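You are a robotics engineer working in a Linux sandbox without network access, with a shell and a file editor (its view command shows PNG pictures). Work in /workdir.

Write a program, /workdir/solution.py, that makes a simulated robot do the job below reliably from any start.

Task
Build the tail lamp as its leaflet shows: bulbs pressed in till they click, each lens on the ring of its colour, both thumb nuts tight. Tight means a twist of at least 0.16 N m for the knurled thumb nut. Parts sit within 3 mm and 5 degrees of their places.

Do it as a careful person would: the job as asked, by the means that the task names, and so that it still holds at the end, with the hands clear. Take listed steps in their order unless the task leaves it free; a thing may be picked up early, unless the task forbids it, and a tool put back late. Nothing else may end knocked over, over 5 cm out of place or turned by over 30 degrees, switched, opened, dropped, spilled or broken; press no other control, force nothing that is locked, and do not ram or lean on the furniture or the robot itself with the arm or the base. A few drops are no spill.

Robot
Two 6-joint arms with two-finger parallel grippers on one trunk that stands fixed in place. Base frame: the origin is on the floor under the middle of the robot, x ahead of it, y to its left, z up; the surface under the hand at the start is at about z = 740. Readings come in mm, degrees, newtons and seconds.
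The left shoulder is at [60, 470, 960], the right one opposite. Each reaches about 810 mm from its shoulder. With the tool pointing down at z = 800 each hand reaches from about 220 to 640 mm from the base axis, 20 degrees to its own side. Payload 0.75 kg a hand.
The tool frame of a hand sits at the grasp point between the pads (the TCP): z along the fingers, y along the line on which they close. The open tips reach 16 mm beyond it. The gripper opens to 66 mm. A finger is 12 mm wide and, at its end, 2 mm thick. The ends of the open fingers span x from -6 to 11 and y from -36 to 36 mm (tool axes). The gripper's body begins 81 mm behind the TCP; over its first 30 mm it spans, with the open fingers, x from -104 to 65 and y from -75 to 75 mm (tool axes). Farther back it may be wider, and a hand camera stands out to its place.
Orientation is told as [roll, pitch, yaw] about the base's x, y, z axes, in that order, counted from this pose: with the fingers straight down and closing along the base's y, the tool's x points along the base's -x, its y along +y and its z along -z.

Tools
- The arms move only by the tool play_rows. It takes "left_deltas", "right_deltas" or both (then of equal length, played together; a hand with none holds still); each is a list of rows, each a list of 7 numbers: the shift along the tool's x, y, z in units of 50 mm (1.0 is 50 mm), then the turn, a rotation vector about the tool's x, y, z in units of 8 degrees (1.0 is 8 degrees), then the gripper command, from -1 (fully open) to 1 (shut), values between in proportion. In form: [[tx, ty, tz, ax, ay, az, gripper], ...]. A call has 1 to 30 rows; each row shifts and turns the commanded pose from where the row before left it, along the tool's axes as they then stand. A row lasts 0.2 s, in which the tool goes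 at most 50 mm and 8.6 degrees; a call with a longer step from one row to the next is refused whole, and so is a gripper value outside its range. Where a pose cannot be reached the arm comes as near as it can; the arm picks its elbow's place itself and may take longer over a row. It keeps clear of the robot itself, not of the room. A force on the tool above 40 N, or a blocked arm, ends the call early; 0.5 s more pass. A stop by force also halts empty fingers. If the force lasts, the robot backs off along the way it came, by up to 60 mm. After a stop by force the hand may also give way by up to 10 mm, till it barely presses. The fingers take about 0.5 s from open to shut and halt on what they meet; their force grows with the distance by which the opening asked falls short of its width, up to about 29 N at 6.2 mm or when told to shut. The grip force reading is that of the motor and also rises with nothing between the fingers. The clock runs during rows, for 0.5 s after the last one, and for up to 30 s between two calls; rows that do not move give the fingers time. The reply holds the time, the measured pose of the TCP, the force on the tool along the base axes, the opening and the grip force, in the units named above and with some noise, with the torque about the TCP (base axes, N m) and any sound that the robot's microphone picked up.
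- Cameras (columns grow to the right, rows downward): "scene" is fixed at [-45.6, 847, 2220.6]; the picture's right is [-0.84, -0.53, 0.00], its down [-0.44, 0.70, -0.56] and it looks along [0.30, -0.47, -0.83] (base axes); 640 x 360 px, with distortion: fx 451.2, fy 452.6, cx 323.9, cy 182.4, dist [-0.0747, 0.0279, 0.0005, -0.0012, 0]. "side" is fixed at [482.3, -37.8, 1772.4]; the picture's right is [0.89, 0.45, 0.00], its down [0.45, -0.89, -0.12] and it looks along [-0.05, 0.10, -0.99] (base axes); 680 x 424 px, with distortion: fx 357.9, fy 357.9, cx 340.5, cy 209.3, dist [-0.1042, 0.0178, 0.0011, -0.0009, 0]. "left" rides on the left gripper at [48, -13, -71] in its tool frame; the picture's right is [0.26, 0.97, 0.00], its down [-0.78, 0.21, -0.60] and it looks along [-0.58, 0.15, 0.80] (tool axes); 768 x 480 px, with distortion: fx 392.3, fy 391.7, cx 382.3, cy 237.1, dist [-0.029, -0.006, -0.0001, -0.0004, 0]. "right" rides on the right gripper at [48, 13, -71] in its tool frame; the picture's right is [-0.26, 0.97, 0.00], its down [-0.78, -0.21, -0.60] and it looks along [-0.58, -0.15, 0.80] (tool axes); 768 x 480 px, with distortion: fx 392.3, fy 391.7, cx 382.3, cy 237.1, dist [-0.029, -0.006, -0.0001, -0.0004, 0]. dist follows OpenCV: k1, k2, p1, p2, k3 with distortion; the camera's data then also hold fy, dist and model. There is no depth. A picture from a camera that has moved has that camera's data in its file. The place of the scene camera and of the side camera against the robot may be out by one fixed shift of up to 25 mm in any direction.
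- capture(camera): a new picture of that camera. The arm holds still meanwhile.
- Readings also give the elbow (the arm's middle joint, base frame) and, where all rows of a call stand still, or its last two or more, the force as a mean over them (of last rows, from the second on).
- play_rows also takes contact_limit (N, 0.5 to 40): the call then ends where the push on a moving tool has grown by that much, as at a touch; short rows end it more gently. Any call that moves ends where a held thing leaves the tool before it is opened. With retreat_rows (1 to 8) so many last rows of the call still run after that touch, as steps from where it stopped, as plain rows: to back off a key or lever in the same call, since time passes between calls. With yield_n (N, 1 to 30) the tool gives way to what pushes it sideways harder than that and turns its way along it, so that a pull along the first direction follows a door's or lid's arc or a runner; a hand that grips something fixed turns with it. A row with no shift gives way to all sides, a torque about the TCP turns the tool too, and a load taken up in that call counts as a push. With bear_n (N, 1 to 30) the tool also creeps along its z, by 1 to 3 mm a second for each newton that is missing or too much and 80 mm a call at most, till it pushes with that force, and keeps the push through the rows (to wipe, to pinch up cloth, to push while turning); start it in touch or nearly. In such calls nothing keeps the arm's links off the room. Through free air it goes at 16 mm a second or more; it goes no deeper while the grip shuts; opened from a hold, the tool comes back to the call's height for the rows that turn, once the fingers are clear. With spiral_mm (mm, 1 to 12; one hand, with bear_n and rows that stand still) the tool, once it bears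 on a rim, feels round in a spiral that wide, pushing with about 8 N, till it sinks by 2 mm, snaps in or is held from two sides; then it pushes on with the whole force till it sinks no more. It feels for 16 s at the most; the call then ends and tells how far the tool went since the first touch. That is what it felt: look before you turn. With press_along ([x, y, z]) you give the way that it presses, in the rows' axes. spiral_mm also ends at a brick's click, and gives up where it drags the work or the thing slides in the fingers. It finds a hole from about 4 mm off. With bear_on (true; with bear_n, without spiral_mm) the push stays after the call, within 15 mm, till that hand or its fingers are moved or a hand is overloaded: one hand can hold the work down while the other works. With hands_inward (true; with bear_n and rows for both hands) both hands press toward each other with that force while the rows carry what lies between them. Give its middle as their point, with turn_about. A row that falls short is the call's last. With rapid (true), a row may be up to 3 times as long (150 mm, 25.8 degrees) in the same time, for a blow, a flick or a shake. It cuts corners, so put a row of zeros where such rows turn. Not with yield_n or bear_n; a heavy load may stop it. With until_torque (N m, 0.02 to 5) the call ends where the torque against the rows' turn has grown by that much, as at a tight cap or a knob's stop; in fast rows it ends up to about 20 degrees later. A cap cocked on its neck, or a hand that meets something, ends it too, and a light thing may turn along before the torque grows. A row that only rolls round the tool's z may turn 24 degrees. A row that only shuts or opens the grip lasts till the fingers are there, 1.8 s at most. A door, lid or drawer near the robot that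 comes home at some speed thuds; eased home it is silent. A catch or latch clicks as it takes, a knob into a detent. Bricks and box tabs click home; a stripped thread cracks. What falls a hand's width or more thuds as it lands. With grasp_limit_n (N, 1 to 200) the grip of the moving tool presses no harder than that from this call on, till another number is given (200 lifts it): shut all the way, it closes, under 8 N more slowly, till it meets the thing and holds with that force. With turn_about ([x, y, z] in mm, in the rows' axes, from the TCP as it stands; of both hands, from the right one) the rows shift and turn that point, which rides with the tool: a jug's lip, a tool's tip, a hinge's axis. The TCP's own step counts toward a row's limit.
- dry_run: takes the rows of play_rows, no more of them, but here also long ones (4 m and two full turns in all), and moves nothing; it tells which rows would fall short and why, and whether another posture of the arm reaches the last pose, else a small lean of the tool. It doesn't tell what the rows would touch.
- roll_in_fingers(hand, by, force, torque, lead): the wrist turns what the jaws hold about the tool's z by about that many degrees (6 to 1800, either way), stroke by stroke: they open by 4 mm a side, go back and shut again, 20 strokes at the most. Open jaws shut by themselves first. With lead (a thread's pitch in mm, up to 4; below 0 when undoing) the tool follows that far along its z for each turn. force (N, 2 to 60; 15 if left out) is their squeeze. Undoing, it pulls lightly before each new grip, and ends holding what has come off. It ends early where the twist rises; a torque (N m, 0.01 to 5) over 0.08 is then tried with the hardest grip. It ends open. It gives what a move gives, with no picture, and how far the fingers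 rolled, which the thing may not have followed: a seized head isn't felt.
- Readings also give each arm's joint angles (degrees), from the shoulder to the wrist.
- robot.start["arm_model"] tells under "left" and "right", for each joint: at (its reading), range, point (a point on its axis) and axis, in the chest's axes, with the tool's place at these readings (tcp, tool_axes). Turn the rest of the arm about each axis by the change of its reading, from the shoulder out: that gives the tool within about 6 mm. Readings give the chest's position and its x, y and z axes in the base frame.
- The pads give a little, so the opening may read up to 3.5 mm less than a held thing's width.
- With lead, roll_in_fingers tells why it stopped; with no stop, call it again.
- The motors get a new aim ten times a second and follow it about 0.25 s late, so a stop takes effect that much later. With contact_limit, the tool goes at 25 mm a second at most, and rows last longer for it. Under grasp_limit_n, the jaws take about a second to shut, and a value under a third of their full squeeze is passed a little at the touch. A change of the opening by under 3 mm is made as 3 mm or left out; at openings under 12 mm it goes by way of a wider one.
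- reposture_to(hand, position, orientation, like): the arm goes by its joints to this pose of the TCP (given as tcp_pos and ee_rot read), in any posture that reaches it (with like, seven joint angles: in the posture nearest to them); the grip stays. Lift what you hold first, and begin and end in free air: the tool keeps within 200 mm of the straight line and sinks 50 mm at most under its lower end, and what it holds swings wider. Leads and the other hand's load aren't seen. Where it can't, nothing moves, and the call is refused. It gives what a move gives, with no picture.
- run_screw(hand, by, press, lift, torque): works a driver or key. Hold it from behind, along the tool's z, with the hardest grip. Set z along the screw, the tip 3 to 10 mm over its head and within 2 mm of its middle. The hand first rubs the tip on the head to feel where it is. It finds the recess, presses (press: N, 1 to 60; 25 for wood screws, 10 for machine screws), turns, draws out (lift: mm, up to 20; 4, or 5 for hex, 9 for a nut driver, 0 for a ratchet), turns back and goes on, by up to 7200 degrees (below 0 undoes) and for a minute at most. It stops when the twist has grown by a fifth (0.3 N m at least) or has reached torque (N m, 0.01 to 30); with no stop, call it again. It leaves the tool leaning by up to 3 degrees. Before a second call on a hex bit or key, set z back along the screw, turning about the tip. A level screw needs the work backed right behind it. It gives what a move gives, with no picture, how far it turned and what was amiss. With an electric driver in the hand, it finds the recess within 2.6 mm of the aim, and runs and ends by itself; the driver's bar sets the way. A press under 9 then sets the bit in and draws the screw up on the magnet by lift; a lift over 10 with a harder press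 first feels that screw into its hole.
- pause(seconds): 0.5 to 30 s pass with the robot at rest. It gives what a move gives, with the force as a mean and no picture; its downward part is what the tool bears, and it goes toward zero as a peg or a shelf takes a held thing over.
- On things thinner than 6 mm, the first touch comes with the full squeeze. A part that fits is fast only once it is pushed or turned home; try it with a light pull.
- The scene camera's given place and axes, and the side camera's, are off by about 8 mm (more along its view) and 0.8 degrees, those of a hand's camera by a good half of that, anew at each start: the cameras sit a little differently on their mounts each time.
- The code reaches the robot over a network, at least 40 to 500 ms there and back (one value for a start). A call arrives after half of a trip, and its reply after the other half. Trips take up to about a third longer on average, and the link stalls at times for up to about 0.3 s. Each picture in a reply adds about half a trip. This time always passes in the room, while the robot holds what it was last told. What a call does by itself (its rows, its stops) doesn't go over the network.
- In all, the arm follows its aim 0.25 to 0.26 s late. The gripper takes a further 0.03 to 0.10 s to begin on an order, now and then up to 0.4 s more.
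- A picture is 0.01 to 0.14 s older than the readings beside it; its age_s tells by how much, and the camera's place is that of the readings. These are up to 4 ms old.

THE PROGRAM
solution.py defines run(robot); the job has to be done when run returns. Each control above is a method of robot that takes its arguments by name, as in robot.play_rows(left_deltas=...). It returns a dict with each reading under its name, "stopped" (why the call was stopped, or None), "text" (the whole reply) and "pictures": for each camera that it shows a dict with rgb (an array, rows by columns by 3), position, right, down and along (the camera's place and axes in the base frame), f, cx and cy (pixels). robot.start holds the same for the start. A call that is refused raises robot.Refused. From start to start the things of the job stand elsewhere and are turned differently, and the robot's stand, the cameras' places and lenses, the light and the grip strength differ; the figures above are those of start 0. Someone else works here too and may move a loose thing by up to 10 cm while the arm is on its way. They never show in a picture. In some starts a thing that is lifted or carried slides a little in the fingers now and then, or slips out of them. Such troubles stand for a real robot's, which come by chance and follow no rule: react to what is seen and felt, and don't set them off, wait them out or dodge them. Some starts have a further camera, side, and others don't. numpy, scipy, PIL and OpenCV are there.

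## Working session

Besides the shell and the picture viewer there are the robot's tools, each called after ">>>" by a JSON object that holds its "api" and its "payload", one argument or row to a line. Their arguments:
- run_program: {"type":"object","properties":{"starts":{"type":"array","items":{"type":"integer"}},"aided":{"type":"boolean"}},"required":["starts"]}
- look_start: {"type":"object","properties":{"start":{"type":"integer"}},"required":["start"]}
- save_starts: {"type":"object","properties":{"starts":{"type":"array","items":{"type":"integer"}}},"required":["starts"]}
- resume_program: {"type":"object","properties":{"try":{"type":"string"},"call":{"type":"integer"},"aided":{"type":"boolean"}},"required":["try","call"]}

Start 0 reads:
clock: 0.0
left_tcp_pos: [417.9, 351.7, 1024.2]
left_ee_rot: [0.3, 0.8, -0.1]
left_force: [0.5, 0.7, -0.6]
left_ft_torque: [0.01, 0.03, -0.01]
left_width: 66.0
left_grasp_force: 0.0
left_joint angles: [18.3, 4.2, 0.0, 91.6, 0.0, 85.0, 18.1]
left_elbow: [136.8, 444.1, 1254.9]
right_tcp_pos: [284.8, -46.9, 1076.1]
right_ee_rot: [-1.0, 0.5, 0.2]
right_force: [-1.3, 0.3, 0.0]
right_ft_torque: [0.03, 0.0, -0.04]
right_width: 66.0
right_grasp_force: 0.0
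right_joint angles: [62.0, 28.0, 0.0, 46.7, 0.0, 106.3, 61.8]
right_elbow: [151.0, -299.2, 1197.1]
chest position: [0.1, 0.1, 959.8]
chest axes: [[1.0, 0.0, 0.0], [0.0, 1.0, 0.0], [0.0, 0.0, 1.0]]
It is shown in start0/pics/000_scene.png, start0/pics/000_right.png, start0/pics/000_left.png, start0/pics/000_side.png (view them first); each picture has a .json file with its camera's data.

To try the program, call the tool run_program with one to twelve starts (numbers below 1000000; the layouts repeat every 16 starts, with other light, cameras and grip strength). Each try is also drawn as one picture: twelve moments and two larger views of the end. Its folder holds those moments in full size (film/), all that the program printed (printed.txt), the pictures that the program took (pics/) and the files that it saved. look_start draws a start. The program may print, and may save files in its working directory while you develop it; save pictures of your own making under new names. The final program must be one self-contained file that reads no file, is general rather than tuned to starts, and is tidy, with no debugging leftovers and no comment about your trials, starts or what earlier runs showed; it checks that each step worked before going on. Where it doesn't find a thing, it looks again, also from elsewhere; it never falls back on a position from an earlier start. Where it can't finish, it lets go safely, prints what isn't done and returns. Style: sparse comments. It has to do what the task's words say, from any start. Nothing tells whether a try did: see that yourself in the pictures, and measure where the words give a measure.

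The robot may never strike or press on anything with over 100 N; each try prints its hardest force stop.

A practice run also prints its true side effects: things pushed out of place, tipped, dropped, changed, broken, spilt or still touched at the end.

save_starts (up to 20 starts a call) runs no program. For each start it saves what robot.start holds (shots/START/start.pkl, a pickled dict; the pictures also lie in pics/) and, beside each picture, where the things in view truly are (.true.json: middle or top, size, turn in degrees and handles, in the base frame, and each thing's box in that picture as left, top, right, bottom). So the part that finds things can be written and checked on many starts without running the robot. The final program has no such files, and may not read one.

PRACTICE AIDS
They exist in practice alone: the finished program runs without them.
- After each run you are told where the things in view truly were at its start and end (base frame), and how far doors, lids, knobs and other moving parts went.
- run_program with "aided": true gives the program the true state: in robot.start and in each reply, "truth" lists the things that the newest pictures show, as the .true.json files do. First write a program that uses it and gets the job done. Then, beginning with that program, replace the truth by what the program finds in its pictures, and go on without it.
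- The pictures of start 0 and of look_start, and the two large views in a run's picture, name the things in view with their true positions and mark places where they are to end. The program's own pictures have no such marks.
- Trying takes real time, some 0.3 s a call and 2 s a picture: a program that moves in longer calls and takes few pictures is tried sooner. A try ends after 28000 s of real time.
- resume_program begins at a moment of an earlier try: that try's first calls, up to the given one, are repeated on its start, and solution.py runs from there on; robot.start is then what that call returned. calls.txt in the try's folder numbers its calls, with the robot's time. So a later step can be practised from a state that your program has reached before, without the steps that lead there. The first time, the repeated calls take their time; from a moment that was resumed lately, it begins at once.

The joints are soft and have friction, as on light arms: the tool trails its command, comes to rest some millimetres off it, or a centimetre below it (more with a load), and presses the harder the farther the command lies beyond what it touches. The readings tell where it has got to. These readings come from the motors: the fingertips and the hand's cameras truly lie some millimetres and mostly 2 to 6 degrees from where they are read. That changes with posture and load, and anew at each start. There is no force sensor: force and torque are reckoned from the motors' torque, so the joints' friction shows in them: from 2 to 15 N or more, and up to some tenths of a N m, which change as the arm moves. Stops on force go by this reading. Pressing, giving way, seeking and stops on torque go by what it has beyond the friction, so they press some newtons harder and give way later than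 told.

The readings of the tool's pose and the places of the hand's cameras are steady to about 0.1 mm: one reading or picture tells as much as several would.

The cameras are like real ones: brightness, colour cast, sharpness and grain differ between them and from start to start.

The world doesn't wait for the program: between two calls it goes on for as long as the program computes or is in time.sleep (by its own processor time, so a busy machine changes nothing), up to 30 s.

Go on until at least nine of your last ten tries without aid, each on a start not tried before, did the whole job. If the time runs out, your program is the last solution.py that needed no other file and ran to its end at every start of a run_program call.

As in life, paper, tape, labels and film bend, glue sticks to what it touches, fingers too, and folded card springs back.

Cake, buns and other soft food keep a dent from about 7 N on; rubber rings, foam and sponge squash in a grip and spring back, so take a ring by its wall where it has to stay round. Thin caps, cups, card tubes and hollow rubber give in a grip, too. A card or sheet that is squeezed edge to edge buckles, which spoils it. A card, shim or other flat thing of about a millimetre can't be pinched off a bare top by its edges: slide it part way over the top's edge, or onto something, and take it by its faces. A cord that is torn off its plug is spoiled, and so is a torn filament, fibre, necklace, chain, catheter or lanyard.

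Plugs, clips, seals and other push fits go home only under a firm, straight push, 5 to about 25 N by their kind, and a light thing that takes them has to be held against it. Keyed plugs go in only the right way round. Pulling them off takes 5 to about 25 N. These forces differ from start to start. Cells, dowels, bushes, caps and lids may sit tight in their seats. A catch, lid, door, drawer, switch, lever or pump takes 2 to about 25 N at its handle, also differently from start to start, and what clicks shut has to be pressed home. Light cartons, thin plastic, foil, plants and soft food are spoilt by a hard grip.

```bash
cd /workdir; ls -laR . | head -50; cat start0/pics/*.json; nproc; free -g; python3 -c "import cv2, scipy, numpy; print(cv2.__version__, scipy.__version__, numpy.__version__)"; pip list 2>/dev/null
```

```text
.:
total 16
drwxr-xr-x  4 agent agent 4096 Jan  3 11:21 .
drwxr-xr-x 22 root  root  4096 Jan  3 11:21 ..
drwxr-xr-x  2 agent agent 4096 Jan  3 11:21 pics
drwxr-xr-x  3 agent agent 4096 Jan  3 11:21 start0

./pics:
total 8
drwxr-xr-x 2 agent agent 4096 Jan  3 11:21 .
drwxr-xr-x 4 agent agent 4096 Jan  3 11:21 ..

./start0:
total 12
drwxr-xr-x 3 agent agent 4096 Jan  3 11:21 .
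drwxr-xr-x 4 agent agent 4096 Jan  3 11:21 ..
drwxr-xr-x 2 agent agent 4096 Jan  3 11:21 pics

./start0/pics:
total 1832
drwxr-xr-x 2 agent agent   4096 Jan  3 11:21 .
drwxr-xr-x 3 agent agent   4096 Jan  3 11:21 ..
-rw-r--r-- 1 agent agent    273 Jan  1  1970 000_left.json
-rw-r--r-- 1 agent agent 522816 Jan  1  1970 000_left.png
-rw-r--r-- 1 agent agent    277 Jan  1  1970 000_right.json
-rw-r--r-- 1 agent agent 468694 Jan  1  1970 000_right.png
-rw-r--r-- 1 agent agent    275 Jan  1  1970 000_scene.json
-rw-r--r-- 1 agent agent 394335 Jan  1  1970 000_scene.png
-rw-r--r-- 1 agent agent    274 Jan  1  1970 000_side.json
-rw-r--r-- 1 agent agent 457090 Jan  1  1970 000_side.png
{"position": [369.3, 339.0, 1095.2], "right": [-0.2546, 0.967, 0.008], "down": [0.7839, 0.2015, 0.5873], "along": [0.5664, 0.1558, -0.8093], "f": 392.3, "cx": 382.3, "cy": 237.1, "fy": 391.7, "dist": [-0.029, -0.006, -0.0001, -0.0004, 0], "model": "radial", "age_s": 0.104}{"position": [236.9, -33.2, 1147.7], "right": [0.2524, 0.9674, -0.0179], "down": [0.7815, -0.1928, 0.5934], "along": [0.5707, -0.1638, -0.8047], "f": 392.3, "cx": 382.3, "cy": 237.1, "fy": 391.7, "dist": [-0.029, -0.006, -0.0001, -0.0004, 0], "model": "radial", "age_s": 0.104}{"position": [-45.6, 847.0, 2220.6], "right": [-0.845, -0.5348, 0.0], "down": [-0.4446, 0.7025, -0.5558], "along": [0.2972, -0.4696, -0.8313], "f": 451.2, "cx": 323.9, "cy": 182.4, "fy": 452.6, "dist": [-0.0747, 0.0279, 0.0005, -0.0012, 0], "model": "radial", "age_s": 0.096}{"position": [482.3, -37.8, 1772.4], "right": [0.8915, 0.4529, 0.0], "down": [0.4498, -0.8854, -0.1169], "along": [-0.0529, 0.1042, -0.9931], "f": 357.9, "cx": 340.5, "cy": 209.3, "fy": 357.9, "dist": [-0.1042, 0.0178, 0.0011, -0.0009, 0], "model": "radial", "age_s": 0.095}2
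               total        used        free      shared  buff/cache   available
Mem:               3           0           3           0           0           3
Swap:              0           0           0
4.12.0 1.16.1 2.3.5
```

View /workdir/start0/pics/000_scene.png

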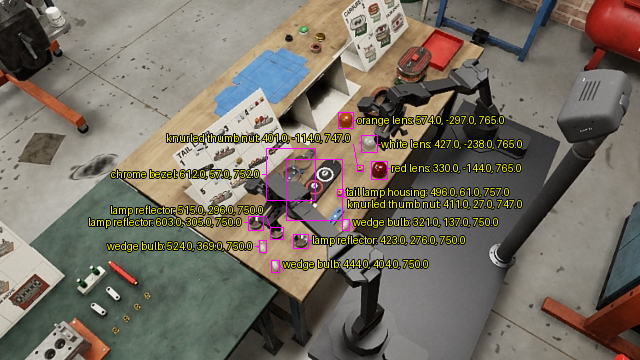

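View /workdir/start0/pics/000_right.png

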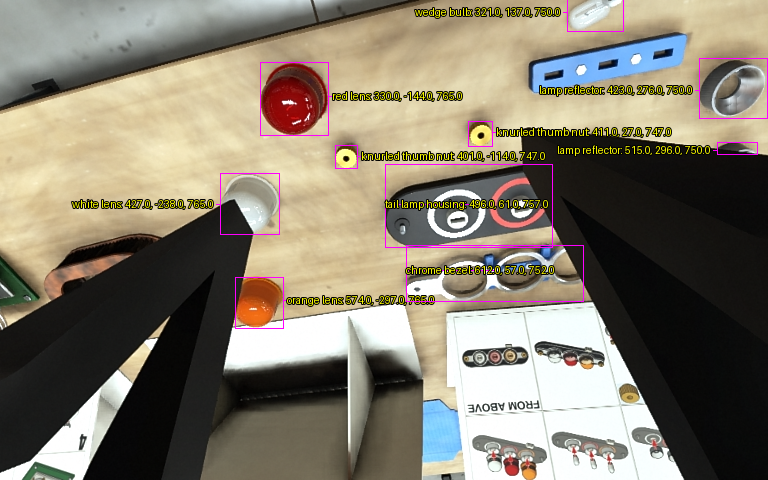

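View /workdir/start0/pics/000_left.png

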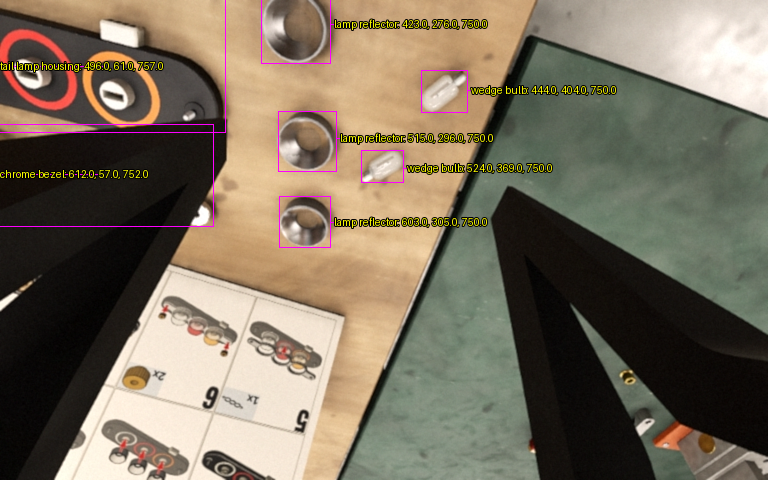

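View /workdir/start0/pics/000_side.png

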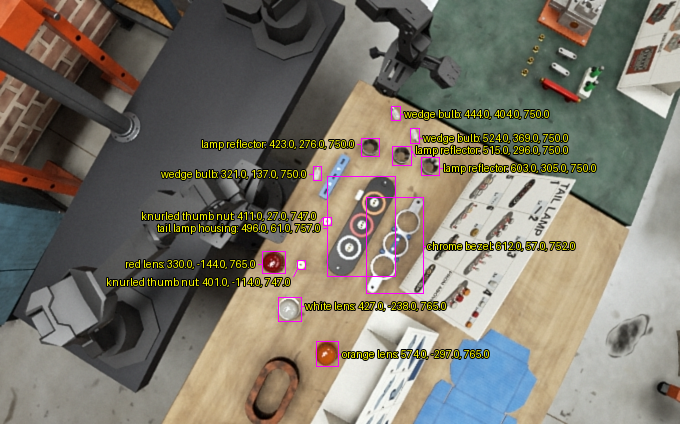

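>>> {"api": "save_starts", "payload": {
  "starts": [0,1,2,3,4,5,6,7,8,9,10,11,12,13,14,15]
}}

```text
shots/0: start.pkl, pics/000_scene.true.json, pics/000_right.true.json, pics/000_left.true.json, pics/000_side.true.json
shots/1: start.pkl, pics/000_scene.true.json, pics/000_right.true.json, pics/000_left.true.json, pics/000_side.true.json
shots/2: start.pkl, pics/000_scene.true.json, pics/000_right.true.json, pics/000_left.true.json, pics/000_side.true.json
shots/3: start.pkl, pics/000_scene.true.json, pics/000_right.true.json, pics/000_left.true.json, pics/000_side.true.json
shots/4: start.pkl, pics/000_scene.true.json, pics/000_right.true.json, pics/000_left.true.json, pics/000_side.true.json
shots/5: start.pkl, pics/000_scene.true.json, pics/000_right.true.json, pics/000_left.true.json, pics/000_side.true.json
shots/6: start.pkl, pics/000_scene.true.json, pics/000_right.true.json, pics/000_left.true.json, pics/000_side.true.json
shots/7: start.pkl, pics/000_scene.true.json, pics/000_right.true.json, pics/000_left.true.json, pics/000_side.true.json
shots/8: start.pkl, pics/000_scene.true.json, pics/000_right.true.json, pics/000_left.true.json, pics/000_side.true.json
shots/9: start.pkl, pics/000_scene.true.json, pics/000_right.true.json, pics/000_left.true.json, pics/000_side.true.json
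shots/10: start.pkl, pics/000_scene.true.json, pics/000_right.true.json, pics/000_left.true.json, pics/000_side.true.json
shots/11: start.pkl, pics/000_scene.true.json, pics/000_right.true.json, pics/000_left.true.json, pics/000_side.true.json
shots/12: start.pkl, pics/000_scene.true.json, pics/000_right.true.json, pics/000_left.true.json, pics/000_side.true.json
shots/13: start.pkl, pics/000_scene.true.json, pics/000_right.true.json, pics/000_left.true.json, pics/000_side.true.json
shots/14: start.pkl, pics/000_scene.true.json, pics/000_right.true.json, pics/000_left.true.json, pics/000_side.true.json
shots/15: start.pkl, pics/000_scene.true.json, pics/000_right.true.json, pics/000_left.true.json, pics/000_side.true.json
```

```bash
cd /workdir; ls -R shots/0 shots/1; cat shots/0/pics/000_side.true.json; python3 -c "
import pickle
d=pickle.load(open('shots/0/start.pkl','rb'))
for k,v in d.items():
    if k=='pictures':
        for c,p in v.items(): print(c,{a:(b if a!='rgb' else b.shape) for a,b in p.items()})
    else: print(k,':',v)
"
```

```text
shots/0:
pics
start.pkl

shots/0/pics:
000_left.json
000_left.png
000_left.true.json
000_right.json
000_right.png
000_right.true.json
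000_scene.json
000_scene.png
000_scene.true.json
000_side.json
000_side.png
000_side.true.json

shots/1:
pics
start.pkl

shots/1/pics:
000_left.json
000_left.png
000_left.true.json
000_right.json
000_right.png
000_right.true.json
000_scene.json
000_scene.png
000_scene.true.json
000_side.json
000_side.png
000_side.true.json
{"time_s": 0.0, "things": [{"name": "tail lamp housing", "centre": [496.0, 61.0, 757.0], "size": [312.0, 96.0, 34.0], "yaw": -92.0, "tilt": 0, "foot_top_z": [740.0, 774.0], "box": [327, 176, 395, 276]}, {"name": "lamp reflector", "centre": [423.0, 276.0, 750.0], "size": [50.0, 50.0, 20.0], "yaw": 88.0, "tilt": 0, "foot_top_z": [740.0, 760.0], "box": [361, 138, 379, 156]}, {"name": "orange lens", "centre": [574.0, -297.0, 765.0], "size": [60.0, 60.0, 50.0], "yaw": 123.0, "tilt": 0, "foot_top_z": [740.0, 790.0], "box": [316, 341, 338, 366]}, {"name": "lamp reflector", "centre": [515.0, 296.0, 750.0], "size": [50.0, 50.0, 20.0], "yaw": -14.0, "tilt": 0, "foot_top_z": [740.0, 760.0], "box": [392, 146, 411, 165]}, {"name": "red lens", "centre": [330.0, -144.0, 765.0], "size": [60.0, 60.0, 50.0], "yaw": 9.0, "tilt": 0, "foot_top_z": [740.0, 790.0], "box": [262, 251, 285, 273]}, {"name": "lamp reflector", "centre": [603.0, 305.0, 750.0], "size": [50.0, 50.0, 20.0], "yaw": 42.0, "tilt": 0, "foot_top_z": [740.0, 760.0], "box": [421, 157, 439, 175]}, {"name": "white lens", "centre": [427.0, -238.0, 765.0], "size": [60.0, 60.0, 50.0], "yaw": 146.0, "tilt": 0, "foot_top_z": [740.0, 790.0], "box": [278, 297, 301, 321]}, {"name": "chrome bezel", "centre": [612.0, 57.0, 752.0], "size": [301.0, 74.0, 8.0], "yaw": -92.0, "tilt": 0, "foot_top_z": [748.0, 756.0], "box": [366, 197, 423, 293]}, {"name": "wedge bulb", "centre": [444.0, 404.0, 750.0], "size": [20.0, 20.0, 42.0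], "yaw": 142.0, "tilt": 90, "foot_top_z": [740.0, 760.0], "box": [391, 106, 400, 120]}, {"name": "wedge bulb", "centre": [524.0, 369.0, 750.0], "size": [20.0, 20.0, 42.0], "yaw": -45.0, "tilt": 90, "foot_top_z": [740.0, 760.0], "box": [410, 128, 419, 143]}, {"name": "wedge bulb", "centre": [321.0, 137.0, 750.0], "size": [20.0, 20.0, 42.0], "yaw": 105.0, "tilt": 90, "foot_top_z": [740.0, 760.0], "box": [313, 166, 321, 180]}, {"name": "knurled thumb nut", "centre": [401.0, -114.0, 747.0], "size": [22.0, 22.0, 15.0], "yaw": -56.0, "tilt": 0, "foot_top_z": [740.0, 755.0], "box": [297, 260, 305, 269]}, {"name": "knurled thumb nut", "centre": [411.0, 27.0, 747.0], "size": [22.0, 22.0, 15.0], "yaw": 27.0, "tilt": 0, "foot_top_z": [740.0, 755.0], "box": [323, 217, 331, 225]}]}stopped : None
text : clock: 0.0
left_tcp_pos: [417.9, 351.7, 1024.2]
left_ee_rot: [0.3, 0.8, -0.1]
left_force: [0.5, 0.7, -0.6]
left_ft_torque: [0.01, 0.03, -0.01]
left_width: 66.0
left_grasp_force: 0.0
left_joint angles: [18.3, 4.2, 0.0, 91.6, 0.0, 85.0, 18.1]
left_elbow: [136.8, 444.1, 1254.9]
right_tcp_pos: [284.8, -46.9, 1076.1]
right_ee_rot: [-1.0, 0.5, 0.2]
right_force: [-1.3, 0.3, 0.0]
right_ft_torque: [0.03, 0.0, -0.04]
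right_width: 66.0
right_grasp_force: 0.0
right_joint angles: [62.0, 28.0, 0.0, 46.7, 0.0, 106.3, 61.8]
right_elbow: [151.0, -299.2, 1197.1]
chest position: [0.1, 0.1, 959.8]
chest axes: [[1.0, 0.0, 0.0], [0.0, 1.0, 0.0], [0.0, 0.0, 1.0]]
clock : 0.0
left_tcp_pos : [417.9, 351.7, 1024.2]
left_ee_rot : [0.3, 0.8, -0.1]
left_force : [0.5, 0.7, -0.6]
left_ft_torque : [0.01, 0.03, -0.01]
left_width : 66.0
left_grasp_force : 0.0
left_joint angles : [18.3, 4.2, 0.0, 91.6, 0.0, 85.0, 18.1]
left_elbow : [136.8, 444.1, 1254.9]
right_tcp_pos : [284.8, -46.9, 1076.1]
right_ee_rot : [-1.0, 0.5, 0.2]
right_force : [-1.3, 0.3, 0.0]
right_ft_torque : [0.03, 0.0, -0.04]
right_width : 66.0
right_grasp_force : 0.0
right_joint angles : [62.0, 28.0, 0.0, 46.7, 0.0, 106.3, 61.8]
right_elbow : [151.0, -299.2, 1197.1]
chest position : [0.1, 0.1, 959.8]
chest axes : [[1.0, 0.0, 0.0], [0.0, 1.0, 0.0], [0.0, 0.0, 1.0]]
scene {'position': array([ -45.6,  847. , 2220.6]), 'right': array([-0.845 , -0.5348,  0.    ]), 'down': array([-0.4446,  0.7025, -0.5558]), 'along': array([ 0.2972, -0.4696, -0.8313]), 'f': 451.2, 'cx': 323.9, 'cy': 182.4, 'fy': 452.6, 'dist': array([-0.0747,  0.0279,  0.0005, -0.0012,  0.    ]), 'model': 'radial', 'age_s': 0.096, 'rgb': (360, 640, 3)}
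right {'position': array([ 236.9,  -33.2, 1147.7]), 'right': array([ 0.2524,  0.9674, -0.0179]), 'down': array([ 0.7815, -0.1928,  0.5934]), 'along': array([ 0.5707, -0.1638, -0.8047]), 'f': 392.3, 'cx': 382.3, 'cy': 237.1, 'fy': 391.7, 'dist': array([-0.029 , -0.006 , -0.0001, -0.0004,  0.    ]), 'model': 'radial', 'age_s': 0.104, 'rgb': (480, 768, 3)}
left {'position': array([ 369.3,  339. , 1095.2]), 'right': array([-0.2546,  0.967 ,  0.008 ]), 'down': array([0.7839, 0.2015, 0.5873]), 'along': array([ 0.5664,  0.1558, -0.8093]), 'f': 392.3, 'cx': 382.3, 'cy': 237.1, 'fy': 391.7, 'dist': array([-0.029 , -0.006 , -0.0001, -0.0004,  0.    ]), 'model': 'radial', 'age_s': 0.104, 'rgb': (480, 768, 3)}
side {'position': array([ 482.3,  -37.8, 1772.4]), 'right': array([0.8915, 0.4529, 0.    ]), 'down': array([ 0.4498, -0.8854, -0.1169]), 'along': array([-0.0529,  0.1042, -0.9931]), 'f': 357.9, 'cx': 340.5, 'cy': 209.3, 'fy': 357.9, 'dist': array([-0.1042,  0.0178,  0.0011, -0.0009,  0.    ]), 'model': 'radial', 'age_s': 0.095, 'rgb': (424, 680, 3)}
arm_model : {'left': {'at': [18.27, 4.24, 0.0, 91.61, 0.02, 85.01, 18.12], 'range': [[-175.0, 175.0], [-104.0, 70.0], [0.0, 0.0], [2.0, 178.0], [-175.0, 175.0], [-105.0, 126.0], [-175.0, 175.0]], 'point': [[60.0, 470.0, -48.1], [60.0, 470.0, 0.0], [60.0, 470.0, 0.0], [137.5, 444.4, 294.8], [326.4, 382.1, 274.4], [420.9, 350.9, 264.2], [419.3, 351.3, 159.4]], 'axis': [[0.0, 0.0, -1.0], [0.3135, 0.9496, 0.0], [0.0, 0.0, 0.0], [0.3135, 0.9496, 0.0], [-0.9446, 0.3119, 0.1021], [0.3135, 0.9496, -0.0003], [0.0145, -0.0044, 0.9999]], 'slides': [False, False, False, False, False, False, False], 'tcp': [418.0, 351.7, 64.4], 'tool_axes': [[-0.9999, 0.0018, 0.0137], [0.0019, 1.0, 0.0044], [-0.0137, 0.0044, -0.9999]]}, 'right': {'at': [62.02,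 28.01, 0.0, 46.75, 0.02, 106.34, 61.8], 'range': [[-175.0, 175.0], [-104.0, 70.0], [0.0, 0.0], [2.0, 178.0], [-175.0, 175.0], [-105.0, 126.0], [-175.0, 175.0]], 'point': [[60.0, -470.0, -48.0], [60.0, -470.0, 0.0], [60.0, -470.0, 0.0], [150.8, -299.1, 236.9], [241.3, -128.7, 289.5], [286.5, -43.5, 315.8], [285.6, -45.3, 211.0]], 'axis': [[0.0, 0.0, 1.0], [-0.8831, 0.4691, 0.0], [0.0, 0.0, 0.0], [-0.8831, 0.4691, 0.0], [0.4526, 0.8521, 0.2629], [-0.8832, 0.469, 0.0003], [-0.0093, -0.0168, -0.9998]], 'slides': [False, False, False, False, False, False, False], 'tcp': [284.8, -46.9, 116.1], 'tool_axes': [[-1.0, -0.0032, 0.0086], [-0.0033, 0.9999, -0.0168], [-0.0085, -0.0168, -0.9998]]}}
```

```bash
cd /workdir; mkdir -p tmp; cat > tools_mont.py <<'E'
import sys, cv2, numpy as np
def mont(ims, cols, out, scale=1.0):
    h=max(i.shape[0] for i in ims); w=max(i.shape[1] for i in ims)
    rows=(len(ims)+cols-1)//cols
    M=np.zeros((rows*h,cols*w,3),np.uint8)
    for k,i in enumerate(ims):
        M[(k//cols)*h:(k//cols)*h+i.shape[0],(k%cols)*w:(k%cols)*w+i.shape[1]]=i
    if scale!=1: M=cv2.resize(M,None,fx=scale,fy=scale,interpolation=cv2.INTER_AREA if scale<1 else cv2.INTER_CUBIC)
    cv2.imwrite(out,M)
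if __name__=='__main__':
    out=sys.argv[1]; cols=int(sys.argv[2]); sc=float(sys.argv[3])
    ims=[]
    for f in sys.argv[4:]:
        i=cv2.imread(f); cv2.putText(i,'/'.join(f.split('/')[-3:]),(5,18),0,0.55,(0,255,255),2); ims.append(i)
    mont(ims,cols,out,sc)
E
python3 tools_mont.py tmp/m.png 3 1 shots/{0,1,2,3,4,5}/pics/000_side.png; python3 tools_mont.py tmp/m2.png 3 1 shots/{0,1,2,3,4,5,6,7,8}/pics/000_scene.png
python3 - <<'E'
import json,pickle,glob
for s in range(16):
    d=pickle.load(open(f'shots/{s}/start.pkl','rb'))
    th={}
    for f in glob.glob(f'shots/{s}/pics/*.true.json'):
        for t in json.load(open(f))['things']:
            th[(t['name'],tuple(t['centre']))]=t
    print('==',s,list(d['pictures']),d['left_tcp_pos'],d['right_tcp_pos'],d['chest position'],d['pictures']['scene']['position'],d['pictures']['left']['f'])
    for k in sorted(th): t=th[k]; print('   ',t['name'],t['centre'],t['size'],t['yaw'],t['tilt'])
E
```

```text
== 0 ['scene', 'right', 'left', 'side'] [417.9, 351.7, 1024.2] [284.8, -46.9, 1076.1] [0.1, 0.1, 959.8] [ -45.6  847.  2220.6] 392.3
    chrome bezel [612.0, 57.0, 752.0] [301.0, 74.0, 8.0] -92.0 0
    knurled thumb nut [401.0, -114.0, 747.0] [22.0, 22.0, 15.0] -56.0 0
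    knurled thumb nut [411.0, 27.0, 747.0] [22.0, 22.0, 15.0] 27.0 0
    lamp reflector [423.0, 276.0, 750.0] [50.0, 50.0, 20.0] 88.0 0
    lamp reflector [515.0, 296.0, 750.0] [50.0, 50.0, 20.0] -14.0 0
    lamp reflector [603.0, 305.0, 750.0] [50.0, 50.0, 20.0] 42.0 0
    orange lens [574.0, -297.0, 765.0] [60.0, 60.0, 50.0] 123.0 0
    red lens [330.0, -144.0, 765.0] [60.0, 60.0, 50.0] 9.0 0
    tail lamp housing [496.0, 61.0, 757.0] [312.0, 96.0, 34.0] -92.0 0
    wedge bulb [321.0, 137.0, 750.0] [20.0, 20.0, 42.0] 105.0 90
    wedge bulb [444.0, 404.0, 750.0] [20.0, 20.0, 42.0] 142.0 90
    wedge bulb [524.0, 369.0, 750.0] [20.0, 20.0, 42.0] -45.0 90
    white lens [427.0, -238.0, 765.0] [60.0, 60.0, 50.0] 146.0 0
== 1 ['scene', 'right', 'left', 'side'] [319.9, 149.5, 1016.1] [330.6, -122.1, 1043.2] [0.1, -0.0, 959.9] [ 125.2 -669.6 1350.3] 392.3
    chrome bezel [582.0, 4.0, 752.0] [301.0, 74.0, 8.0] -87.0 0
    knurled thumb nut [314.0, -56.0, 747.0] [22.0, 22.0, 15.0] 38.0 0
    knurled thumb nut [332.0, -212.0, 747.0] [22.0, 22.0, 15.0] 1.0 0
    lamp reflector [330.0, 180.0, 750.0] [50.0, 50.0, 20.0] 38.0 0
    lamp reflector [425.0, 240.0, 750.0] [50.0, 50.0, 20.0] 116.0 0
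    lamp reflector [582.0, 216.0, 750.0] [50.0, 50.0, 20.0] -169.0 0
    orange lens [560.0, -215.0, 765.0] [60.0, 60.0, 50.0] -8.0 0
    red lens [409.0, -250.0, 765.0] [60.0, 60.0, 50.0] -6.0 0
    tail lamp housing [477.0, -10.0, 757.0] [312.0, 96.0, 34.0] -86.0 0
    wedge bulb [363.0, -41.0, 750.0] [20.0, 20.0, 42.0] -85.0 90
    wedge bulb [384.0, -335.0, 750.0] [20.0, 20.0, 42.0] -119.0 90
    wedge bulb [442.0, 316.0, 750.0] [20.0, 20.0, 42.0] -134.0 90
    white lens [331.0, -139.0, 765.0] [60.0, 60.0, 50.0] -42.0 0
== 2 ['scene', 'right', 'left', 'side'] [284.3, 49.0, 1078.1] [392.6, -301.2, 1010.2] [-0.0, -0.0, 959.9] [ -360.7 -1009.9  2012. ] 392.3
    chrome bezel [530.0, -23.0, 752.0] [301.0, 74.0, 8.0] -95.0 0
    dirty filter [383.0, -527.0, 762.0] [187.0, 107.0, 45.0] -92.0 0
    kit box leaflet [627.0, -403.0, 873.0] [420.0, 193.0, 265.0] 85.0 0
    knurled thumb nut [221.0, -336.0, 747.0] [22.0, 22.0, 15.0] 146.0 0
    knurled thumb nut [468.0, -229.0, 747.0] [22.0, 22.0, 15.0] -116.0 0
    lamp reflector [317.0, 224.0, 750.0] [50.0, 50.0, 20.0] 40.0 0
    lamp reflector [403.0, 315.0, 750.0] [50.0, 50.0, 20.0] -94.0 0
    lamp reflector [478.0, 229.0, 750.0] [50.0, 50.0, 20.0] -36.0 0
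    orange lens [408.0, -372.0, 765.0] [60.0, 60.0, 50.0] 90.0 0
    red lens [292.0, -206.0, 765.0] [60.0, 60.0, 50.0] -159.0 0
    tail lamp housing [407.0, 1.0, 757.0] [312.0, 96.0, 34.0] -94.0 0
    wedge bulb [247.0, 15.0, 750.0] [20.0, 20.0, 42.0] -94.0 90
    wedge bulb [268.0, -61.0, 750.0] [20.0, 20.0, 42.0] -149.0 90
    wedge bulb [466.0, 319.0, 750.0] [20.0, 20.0, 42.0] -58.0 90
    white lens [309.0, -351.0, 765.0] [60.0, 60.0, 50.0] -32.0 0
    wing nut [338.0, -698.0, 873.0] [33.0, 14.0, 18.0] -95.0 0
== 3 ['scene', 'right', 'left', 'side'] [332.6, 117.1, 1013.3] [328.5, -127.9, 993.3] [0.2, 0.1, 960.1] [ 139.1  975.8 1575.6] 392.3
    chrome bezel [571.0, 1.0, 752.0] [301.0, 74.0, 8.0] -96.0 0
    dirty filter [420.0, -501.0, 762.0] [187.0, 107.0, 45.0] -93.0 0
    knurled thumb nut [289.0, -135.0, 747.0] [22.0, 22.0, 15.0] 113.0 0
    knurled thumb nut [518.0, -178.0, 747.0] [22.0, 22.0, 15.0] -157.0 0
    lamp reflector [396.0, 257.0, 750.0] [50.0, 50.0, 20.0] -116.0 0
    lamp reflector [422.0, 342.0, 750.0] [50.0, 50.0, 20.0] 99.0 0
    lamp reflector [616.0, 298.0, 750.0] [50.0, 50.0, 20.0] 154.0 0
    orange lens [319.0, -369.0, 765.0] [60.0, 60.0, 50.0] -96.0 0
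    red lens [481.0, -259.0, 765.0] [60.0, 60.0, 50.0] -86.0 0
    tail lamp housing [450.0, 29.0, 757.0] [312.0, 96.0, 34.0] -100.0 0
    wedge bulb [276.0, -224.0, 750.0] [20.0, 20.0, 42.0] 4.0 90
    wedge bulb [343.0, -21.0, 750.0] [20.0, 20.0, 42.0] -142.0 90
    wedge bulb [612.0, 193.0, 750.0] [20.0, 20.0, 42.0] -82.0 90
    white lens [386.0, -281.0, 765.0] [60.0, 60.0, 50.0] -172.0 0
== 4 ['scene', 'right', 'left', 'side'] [371.0, 191.6, 1025.0] [270.6, -99.5, 1059.1] [0.0, 0.0, 959.9] [ 209.6  622.5 1893.7] 392.3
    chrome bezel [586.0, 1.0, 752.0] [301.0, 74.0, 8.0] -90.0 0
    knurled thumb nut [296.0, -15.0, 747.0] [22.0, 22.0, 15.0] 42.0 0
    knurled thumb nut [392.0, 148.0, 747.0] [22.0, 22.0, 15.0] 177.0 0
    lamp reflector [435.0, 272.0, 750.0] [50.0, 50.0, 20.0] -107.0 0
    lamp reflector [516.0, 300.0, 750.0] [50.0, 50.0, 20.0] 82.0 0
    lamp reflector [594.0, 310.0, 750.0] [50.0, 50.0, 20.0] -70.0 0
    orange lens [536.0, -296.0, 765.0] [60.0, 60.0, 50.0] -162.0 0
    red lens [355.0, -280.0, 765.0] [60.0, 60.0, 50.0] 75.0 0
    tail lamp housing [482.0, -51.0, 757.0] [312.0, 96.0, 34.0] -90.0 0
    wedge bulb [313.0, -134.0, 750.0] [20.0, 20.0, 42.0] -76.0 90
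    wedge bulb [318.0, 316.0, 750.0] [20.0, 20.0, 42.0] 66.0 90
    wedge bulb [556.0, 222.0, 750.0] [20.0, 20.0, 42.0] 127.0 90
    white lens [415.0, -364.0, 765.0] [60.0, 60.0, 50.0] 88.0 0
== 5 ['scene', 'right', 'left', 'side'] [409.3, 317.6, 1053.9] [279.2, -69.3, 951.9] [0.0, 0.1, 960.1] [ 135.2  775.3 1367.9] 392.3
    chrome bezel [522.0, 131.0, 752.0] [301.0, 74.0, 8.0] -84.0 0
    dirty filter [474.0, -392.0, 762.0] [187.0, 107.0, 45.0] -81.0 0
    knurled thumb nut [459.0, 300.0, 747.0] [22.0, 22.0, 15.0] -172.0 0
    knurled thumb nut [470.0, -108.0, 747.0] [22.0, 22.0, 15.0] 98.0 0
    lamp reflector [306.0, 334.0, 750.0] [50.0, 50.0, 20.0] 36.0 0
    lamp reflector [405.0, 460.0, 750.0] [50.0, 50.0, 20.0] -76.0 0
    lamp reflector [516.0, 361.0, 750.0] [50.0, 50.0, 20.0] 178.0 0
    orange lens [453.0, -194.0, 765.0] [60.0, 60.0, 50.0] -72.0 0
    red lens [311.0, -196.0, 765.0] [60.0, 60.0, 50.0] -81.0 0
    tail lamp housing [419.0, 106.0, 757.0] [312.0, 96.0, 34.0] -86.0 0
    tail lamp leaflet [693.0, 287.0, 873.0] [420.0, 193.0, 265.0] -79.0 0
    wedge bulb [236.0, 440.0, 750.0] [20.0, 20.0, 42.0] 66.0 90
    wedge bulb [260.0, 100.0, 750.0] [20.0, 20.0, 42.0] -67.0 90
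    wedge bulb [316.0, 60.0, 750.0] [20.0, 20.0, 42.0] -94.0 90
    white lens [323.0, -103.0, 765.0] [60.0, 60.0, 50.0] 135.0 0
== 6 ['scene', 'right', 'left', 'side'] [364.3, 255.2, 1006.7] [287.1, -16.9, 1013.6] [-0.1, -0.1, 960.1] [  83.1  775.6 1867.2] 392.3
    chrome bezel [612.0, 114.0, 752.0] [301.0, 74.0, 8.0] -86.0 0
    knurled thumb nut [440.0, -249.0, 747.0] [22.0, 22.0, 15.0] -106.0 0
    knurled thumb nut [491.0, 358.0, 747.0] [22.0, 22.0, 15.0] 92.0 0
    lamp reflector [334.0, 346.0, 750.0] [50.0, 50.0, 20.0] 29.0 0
    lamp reflector [433.0, 343.0, 750.0] [50.0, 50.0, 20.0] -104.0 0
    lamp reflector [508.0, 431.0, 750.0] [50.0, 50.0, 20.0] 17.0 0
    orange lens [375.0, -33.0, 765.0] [60.0, 60.0, 50.0] 125.0 0
    red lens [386.0, -174.0, 765.0] [60.0, 60.0, 50.0] -84.0 0
    tail lamp housing [491.0, 126.0, 757.0] [312.0, 96.0, 34.0] -90.0 0
    wedge bulb [324.0, 271.0, 750.0] [20.0, 20.0, 42.0] -84.0 90
    wedge bulb [413.0, 432.0, 750.0] [20.0, 20.0, 42.0] 92.0 90
    wedge bulb [555.0, 334.0, 750.0] [20.0, 20.0, 42.0] -81.0 90
    white lens [485.0, -144.0, 765.0] [60.0, 60.0, 50.0] 88.0 0
== 7 ['scene', 'right', 'left', 'side'] [262.5, 121.7, 1069.5] [333.7, -113.0, 1001.5] [-0.3, 0.0, 960.0] [-180.2 -489.3 1423.4] 392.3
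    chrome bezel [513.0, 150.0, 752.0] [301.0, 74.0, 8.0] -84.0 0
    dirty filter [469.0, -373.0, 762.0] [187.0, 107.0, 45.0] -81.0 0
    kit box leaflet [683.0, -204.0, 873.0] [420.0, 193.0, 265.0] 96.0 0
    knurled thumb nut [254.0, -58.0, 747.0] [22.0, 22.0, 15.0] -116.0 0
    knurled thumb nut [372.0, 386.0, 747.0] [22.0, 22.0, 15.0] 78.0 0
    lamp reflector [228.0, 348.0, 750.0] [50.0, 50.0, 20.0] 176.0 0
    lamp reflector [274.0, 45.0, 750.0] [50.0, 50.0, 20.0] -147.0 0
    lamp reflector [364.0, 309.0, 750.0] [50.0, 50.0, 20.0] 174.0 0
    orange lens [326.0, -245.0, 765.0] [60.0, 60.0, 50.0] 41.0 0
    red lens [295.0, -131.0, 765.0] [60.0, 60.0, 50.0] -148.0 0
    tail lamp housing [415.0, 25.0, 757.0] [312.0, 96.0, 34.0] -82.0 0
    wedge bulb [313.0, -51.0, 750.0] [20.0, 20.0, 42.0] -134.0 90
    wedge bulb [378.0, 218.0, 750.0] [20.0, 20.0, 42.0] -40.0 90
    wedge bulb [438.0, 347.0, 750.0] [20.0, 20.0, 42.0] 141.0 90
    white lens [508.0, -210.0, 765.0] [60.0, 60.0, 50.0] 158.0 0
== 8 ['scene', 'right', 'left', 'side'] [280.7, 66.1, 1070.3] [435.9, -293.8, 996.5] [-0.1, 0.1, 960.1] [ 246.9  638.1 1361.7] 392.3
    chrome bezel [524.0, -63.0, 752.0] [301.0, 74.0, 8.0] -90.0 0
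    dirty filter [421.0, -577.0, 762.0] [187.0, 107.0, 45.0] -87.0 0
    kit box leaflet [653.0, -434.0, 873.0] [420.0, 193.0, 265.0] 90.0 0
    knurled thumb nut [315.0, 124.0, 747.0] [22.0, 22.0, 15.0] 168.0 0
    knurled thumb nut [374.0, -262.0, 747.0] [22.0, 22.0, 15.0] -46.0 0
    lamp reflector [260.0, 202.0, 750.0] [50.0, 50.0, 20.0] -117.0 0
    lamp reflector [355.0, 208.0, 750.0] [50.0, 50.0, 20.0] 49.0 0
    lamp reflector [454.0, 255.0, 750.0] [50.0, 50.0, 20.0] -45.0 0
    orange lens [500.0, -296.0, 765.0] [60.0, 60.0, 50.0] -71.0 0
    red lens [260.0, -211.0, 765.0] [60.0, 60.0, 50.0] -121.0 0
    tail lamp housing [422.0, -55.0, 757.0] [312.0, 96.0, 34.0] -91.0 0
    wedge bulb [301.0, -86.0, 750.0] [20.0, 20.0, 42.0] -48.0 90
    wedge bulb [366.0, -334.0, 750.0] [20.0, 20.0, 42.0] 111.0 90
    wedge bulb [453.0, 138.0, 750.0] [20.0, 20.0, 42.0] 144.0 90
    white lens [465.0, -422.0, 765.0] [60.0, 60.0, 50.0] -106.0 0
== 9 ['scene', 'right', 'left', 'side'] [277.7, 80.9, 1077.8] [398.6, -239.0, 1019.4] [-0.1, 0.2, 960.0] [ 850.2   54.7 1568.3] 392.3
    chrome bezel [521.0, -3.0, 752.0] [301.0, 74.0, 8.0] -89.0 0
    dirty filter [432.0, -520.0, 762.0] [187.0, 107.0, 45.0] -86.0 0
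    kit box leaflet [660.0, -370.0, 873.0] [420.0, 193.0, 265.0] 91.0 0
    knurled thumb nut [238.0, -18.0, 747.0] [22.0, 22.0, 15.0] 172.0 0
    knurled thumb nut [305.0, -70.0, 747.0] [22.0, 22.0, 15.0] 25.0 0
    lamp reflector [268.0, 192.0, 750.0] [50.0, 50.0, 20.0] -93.0 0
    lamp reflector [347.0, 248.0, 750.0] [50.0, 50.0, 20.0] -60.0 0
    lamp reflector [493.0, 219.0, 750.0] [50.0, 50.0, 20.0] 56.0 0
    orange lens [439.0, -234.0, 765.0] [60.0, 60.0, 50.0] -99.0 0
    red lens [410.0, -375.0, 765.0] [60.0, 60.0, 50.0] 9.0 0
    tail lamp housing [399.0, -6.0, 757.0] [312.0, 96.0, 34.0] -89.0 0
    wedge bulb [242.0, -181.0, 750.0] [20.0, 20.0, 42.0] 114.0 90
    wedge bulb [255.0, 284.0, 750.0] [20.0, 20.0, 42.0] 160.0 90
    wedge bulb [428.0, 275.0, 750.0] [20.0, 20.0, 42.0] 101.0 90
    white lens [313.0, -296.0, 765.0] [60.0, 60.0, 50.0] -82.0 0
== 10 ['scene', 'right', 'left', 'side'] [368.5, 196.5, 1015.5] [317.0, -154.2, 1048.6] [0.0, -0.0, 959.9] [ -24.5  605.5 1892.6] 392.3
    chrome bezel [544.0, 54.0, 752.0] [301.0, 74.0, 8.0] -89.0 0
    dirty filter [456.0, -463.0, 762.0] [187.0, 107.0, 45.0] -86.0 0
    knurled thumb nut [407.0, 248.0, 747.0] [22.0, 22.0, 15.0] -162.0 0
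    knurled thumb nut [517.0, -213.0, 747.0] [22.0, 22.0, 15.0] 66.0 0
    lamp reflector [308.0, 381.0, 750.0] [50.0, 50.0, 20.0] -30.0 0
    lamp reflector [430.0, 331.0, 750.0] [50.0, 50.0, 20.0] 14.0 0
    lamp reflector [552.0, 370.0, 750.0] [50.0, 50.0, 20.0] -144.0 0
    orange lens [316.0, -347.0, 765.0] [60.0, 60.0, 50.0] -20.0 0
    red lens [324.0, -110.0, 765.0] [60.0, 60.0, 50.0] 134.0 0
    tail lamp housing [434.0, 15.0, 757.0] [312.0, 96.0, 34.0] -89.0 0
    tail lamp leaflet [752.0, 181.0, 873.0] [420.0, 193.0, 265.0] -81.0 0
    wedge bulb [408.0, -179.0, 750.0] [20.0, 20.0, 42.0] 146.0 90
    wedge bulb [473.0, 243.0, 750.0] [20.0, 20.0, 42.0] 92.0 90
    wedge bulb [530.0, 262.0, 750.0] [20.0, 20.0, 42.0] 27.0 90
    white lens [435.0, -283.0, 765.0] [60.0, 60.0, 50.0] 77.0 0
== 11 ['scene', 'right', 'left', 'side'] [386.3, 228.5, 972.4] [335.8, -106.5, 1022.2] [0.2, -0.2, 960.0] [  89.7  754.4 1325. ] 392.3
    chrome bezel [522.0, 35.0, 752.0] [301.0, 74.0, 8.0] -95.0 0
    kit box leaflet [623.0, -344.0, 873.0] [420.0, 193.0, 265.0] 85.0 0
    knurled thumb nut [228.0, -29.0, 747.0] [22.0, 22.0, 15.0] -127.0 0
    knurled thumb nut [311.0, 63.0, 747.0] [22.0, 22.0, 15.0] -67.0 0
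    lamp reflector [285.0, 376.0, 750.0] [50.0, 50.0, 20.0] -150.0 0
    lamp reflector [471.0, 355.0, 750.0] [50.0, 50.0, 20.0] -10.0 0
    lamp reflector [515.0, 263.0, 750.0] [50.0, 50.0, 20.0] -77.0 0
    orange lens [464.0, -172.0, 765.0] [60.0, 60.0, 50.0] 90.0 0
    red lens [284.0, -109.0, 765.0] [60.0, 60.0, 50.0] -104.0 0
    tail lamp housing [411.0, 54.0, 757.0] [312.0, 96.0, 34.0] -96.0 0
    tail lamp leaflet [715.0, 143.0, 873.0] [420.0, 193.0, 265.0] -86.0 0
    wedge bulb [310.0, 20.0, 750.0] [20.0, 20.0, 42.0] -87.0 90
    wedge bulb [324.0, 120.0, 750.0] [20.0, 20.0, 42.0] 10.0 90
    wedge bulb [365.0, 246.0, 750.0] [20.0, 20.0, 42.0] 178.0 90
    white lens [407.0, -279.0, 765.0] [60.0, 60.0, 50.0] 56.0 0
== 12 ['scene', 'right', 'left', 'side'] [339.1, 95.7, 989.6] [332.8, -251.1, 1017.4] [-0.2, 0.0, 959.9] [ 271.6  396.  1619. ] 392.3
    chrome bezel [587.0, -114.0, 752.0] [301.0, 74.0, 8.0] -93.0 0
    knurled thumb nut [305.0, -376.0, 747.0] [22.0, 22.0, 15.0] 157.0 0
    knurled thumb nut [480.0, -341.0, 747.0] [22.0, 22.0, 15.0] 38.0 0
    lamp reflector [426.0, 219.0, 750.0] [50.0, 50.0, 20.0] 151.0 0
    lamp reflector [517.0, 136.0, 750.0] [50.0, 50.0, 20.0] 4.0 0
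    lamp reflector [592.0, 81.0, 750.0] [50.0, 50.0, 20.0] 173.0 0
    orange lens [403.0, -363.0, 765.0] [60.0, 60.0, 50.0] 166.0 0
    red lens [351.0, -216.0, 765.0] [60.0, 60.0, 50.0] -160.0 0
    tail lamp housing [465.0, -107.0, 757.0] [312.0, 96.0, 34.0] -93.0 0
    wedge bulb [318.0, 192.0, 750.0] [20.0, 20.0, 42.0] -114.0 90
    wedge bulb [391.0, 89.0, 750.0] [20.0, 20.0, 42.0] 142.0 90
    wedge bulb [506.0, 210.0, 750.0] [20.0, 20.0, 42.0] 158.0 90
    white lens [533.0, -432.0, 765.0] [60.0, 60.0, 50.0] 74.0 0
== 13 ['scene', 'right', 'left', 'side'] [305.3, 177.6, 1076.8] [279.2, -71.2, 1068.3] [0.1, -0.1, 959.9] [ 116.   737.6 1379.4] 392.3
    chrome bezel [505.0, 110.0, 752.0] [301.0, 74.0, 8.0] -85.0 0
    knurled thumb nut [273.0, -176.0, 747.0] [22.0, 22.0, 15.0] -148.0 0
    knurled thumb nut [274.0, 78.0, 747.0] [22.0, 22.0, 15.0] 179.0 0
    lamp reflector [260.0, 329.0, 750.0] [50.0, 50.0, 20.0] 178.0 0
    lamp reflector [391.0, 405.0, 750.0] [50.0, 50.0, 20.0] 37.0 0
    lamp reflector [414.0, 318.0, 750.0] [50.0, 50.0, 20.0] 107.0 0
    orange lens [509.0, -132.0, 765.0] [60.0, 60.0, 50.0] 26.0 0
    red lens [406.0, -120.0, 765.0] [60.0, 60.0, 50.0] 155.0 0
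    tail lamp housing [392.0, 103.0, 757.0] [312.0, 96.0, 34.0] -84.0 0
    tail lamp leaflet [644.0, 230.0, 873.0] [420.0, 193.0, 265.0] -85.0 0
    wedge bulb [217.0, 410.0, 750.0] [20.0, 20.0, 42.0] 2.0 90
    wedge bulb [327.0, 384.0, 750.0] [20.0, 20.0, 42.0] 93.0 90
    wedge bulb [330.0, -146.0, 750.0] [20.0, 20.0, 42.0] -115.0 90
    white lens [348.0, -254.0, 765.0] [60.0, 60.0, 50.0] 4.0 0
== 14 ['scene', 'right', 'left', 'side'] [310.8, 168.5, 1067.9] [331.8, -118.5, 1052.4] [-0.2, 0.2, 960.0] [-210.2 -372.4 1377.7] 392.3
    chrome bezel [552.0, 31.0, 752.0] [301.0, 74.0, 8.0] -94.0 0
    knurled thumb nut [301.0, -67.0, 747.0] [22.0, 22.0, 15.0] -85.0 0
    knurled thumb nut [399.0, -150.0, 747.0] [22.0, 22.0, 15.0] -48.0 0
    lamp reflector [370.0, 374.0, 750.0] [50.0, 50.0, 20.0] -33.0 0
    lamp reflector [509.0, 329.0, 750.0] [50.0, 50.0, 20.0] -22.0 0
    lamp reflector [592.0, 287.0, 750.0] [50.0, 50.0, 20.0] 135.0 0
    orange lens [464.0, -172.0, 765.0] [60.0, 60.0, 50.0] 79.0 0
    red lens [275.0, -224.0, 765.0] [60.0, 60.0, 50.0] 118.0 0
    tail lamp housing [446.0, 65.0, 757.0] [312.0, 96.0, 34.0] -94.0 0
    wedge bulb [333.0, 265.0, 750.0] [20.0, 20.0, 42.0] -141.0 90
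    wedge bulb [347.0, -77.0, 750.0] [20.0, 20.0, 42.0] -112.0 90
    wedge bulb [497.0, 406.0, 750.0] [20.0, 20.0, 42.0] -30.0 90
    white lens [416.0, -313.0, 765.0] [60.0, 60.0, 50.0] -102.0 0
== 15 ['scene', 'right', 'left', 'side'] [280.9, 64.3, 1081.1] [353.9, -220.1, 1059.4] [0.2, 0.1, 959.9] [ 294.1  712.  1381.8] 392.3
    chrome bezel [530.0, -40.0, 752.0] [301.0, 74.0, 8.0] -93.0 0
    dirty filter [403.0, -549.0, 762.0] [187.0, 107.0, 45.0] -90.0 0
    kit box leaflet [641.0, -416.0, 873.0] [420.0, 193.0, 265.0] 87.0 0
    knurled thumb nut [285.0, -60.0, 747.0] [22.0, 22.0, 15.0] -115.0 0
    knurled thumb nut [324.0, -230.0, 747.0] [22.0, 22.0, 15.0] -156.0 0
    lamp reflector [356.0, 198.0, 750.0] [50.0, 50.0, 20.0] 29.0 0
    lamp reflector [446.0, 275.0, 750.0] [50.0, 50.0, 20.0] 101.0 0
    lamp reflector [546.0, 212.0, 750.0] [50.0, 50.0, 20.0] -122.0 0
    orange lens [396.0, -227.0, 765.0] [60.0, 60.0, 50.0] -91.0 0
    red lens [296.0, -303.0, 765.0] [60.0, 60.0, 50.0] 152.0 0
    tail lamp housing [408.0, -24.0, 757.0] [312.0, 96.0, 34.0] -93.0 0
    wedge bulb [261.0, 145.0, 750.0] [20.0, 20.0, 42.0] -136.0 90
    wedge bulb [290.0, 295.0, 750.0] [20.0, 20.0, 42.0] -158.0 90
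    wedge bulb [448.0, 191.0, 750.0] [20.0, 20.0, 42.0] -169.0 90
    white lens [416.0, -366.0, 765.0] [60.0, 60.0, 50.0] -33.0 0
```

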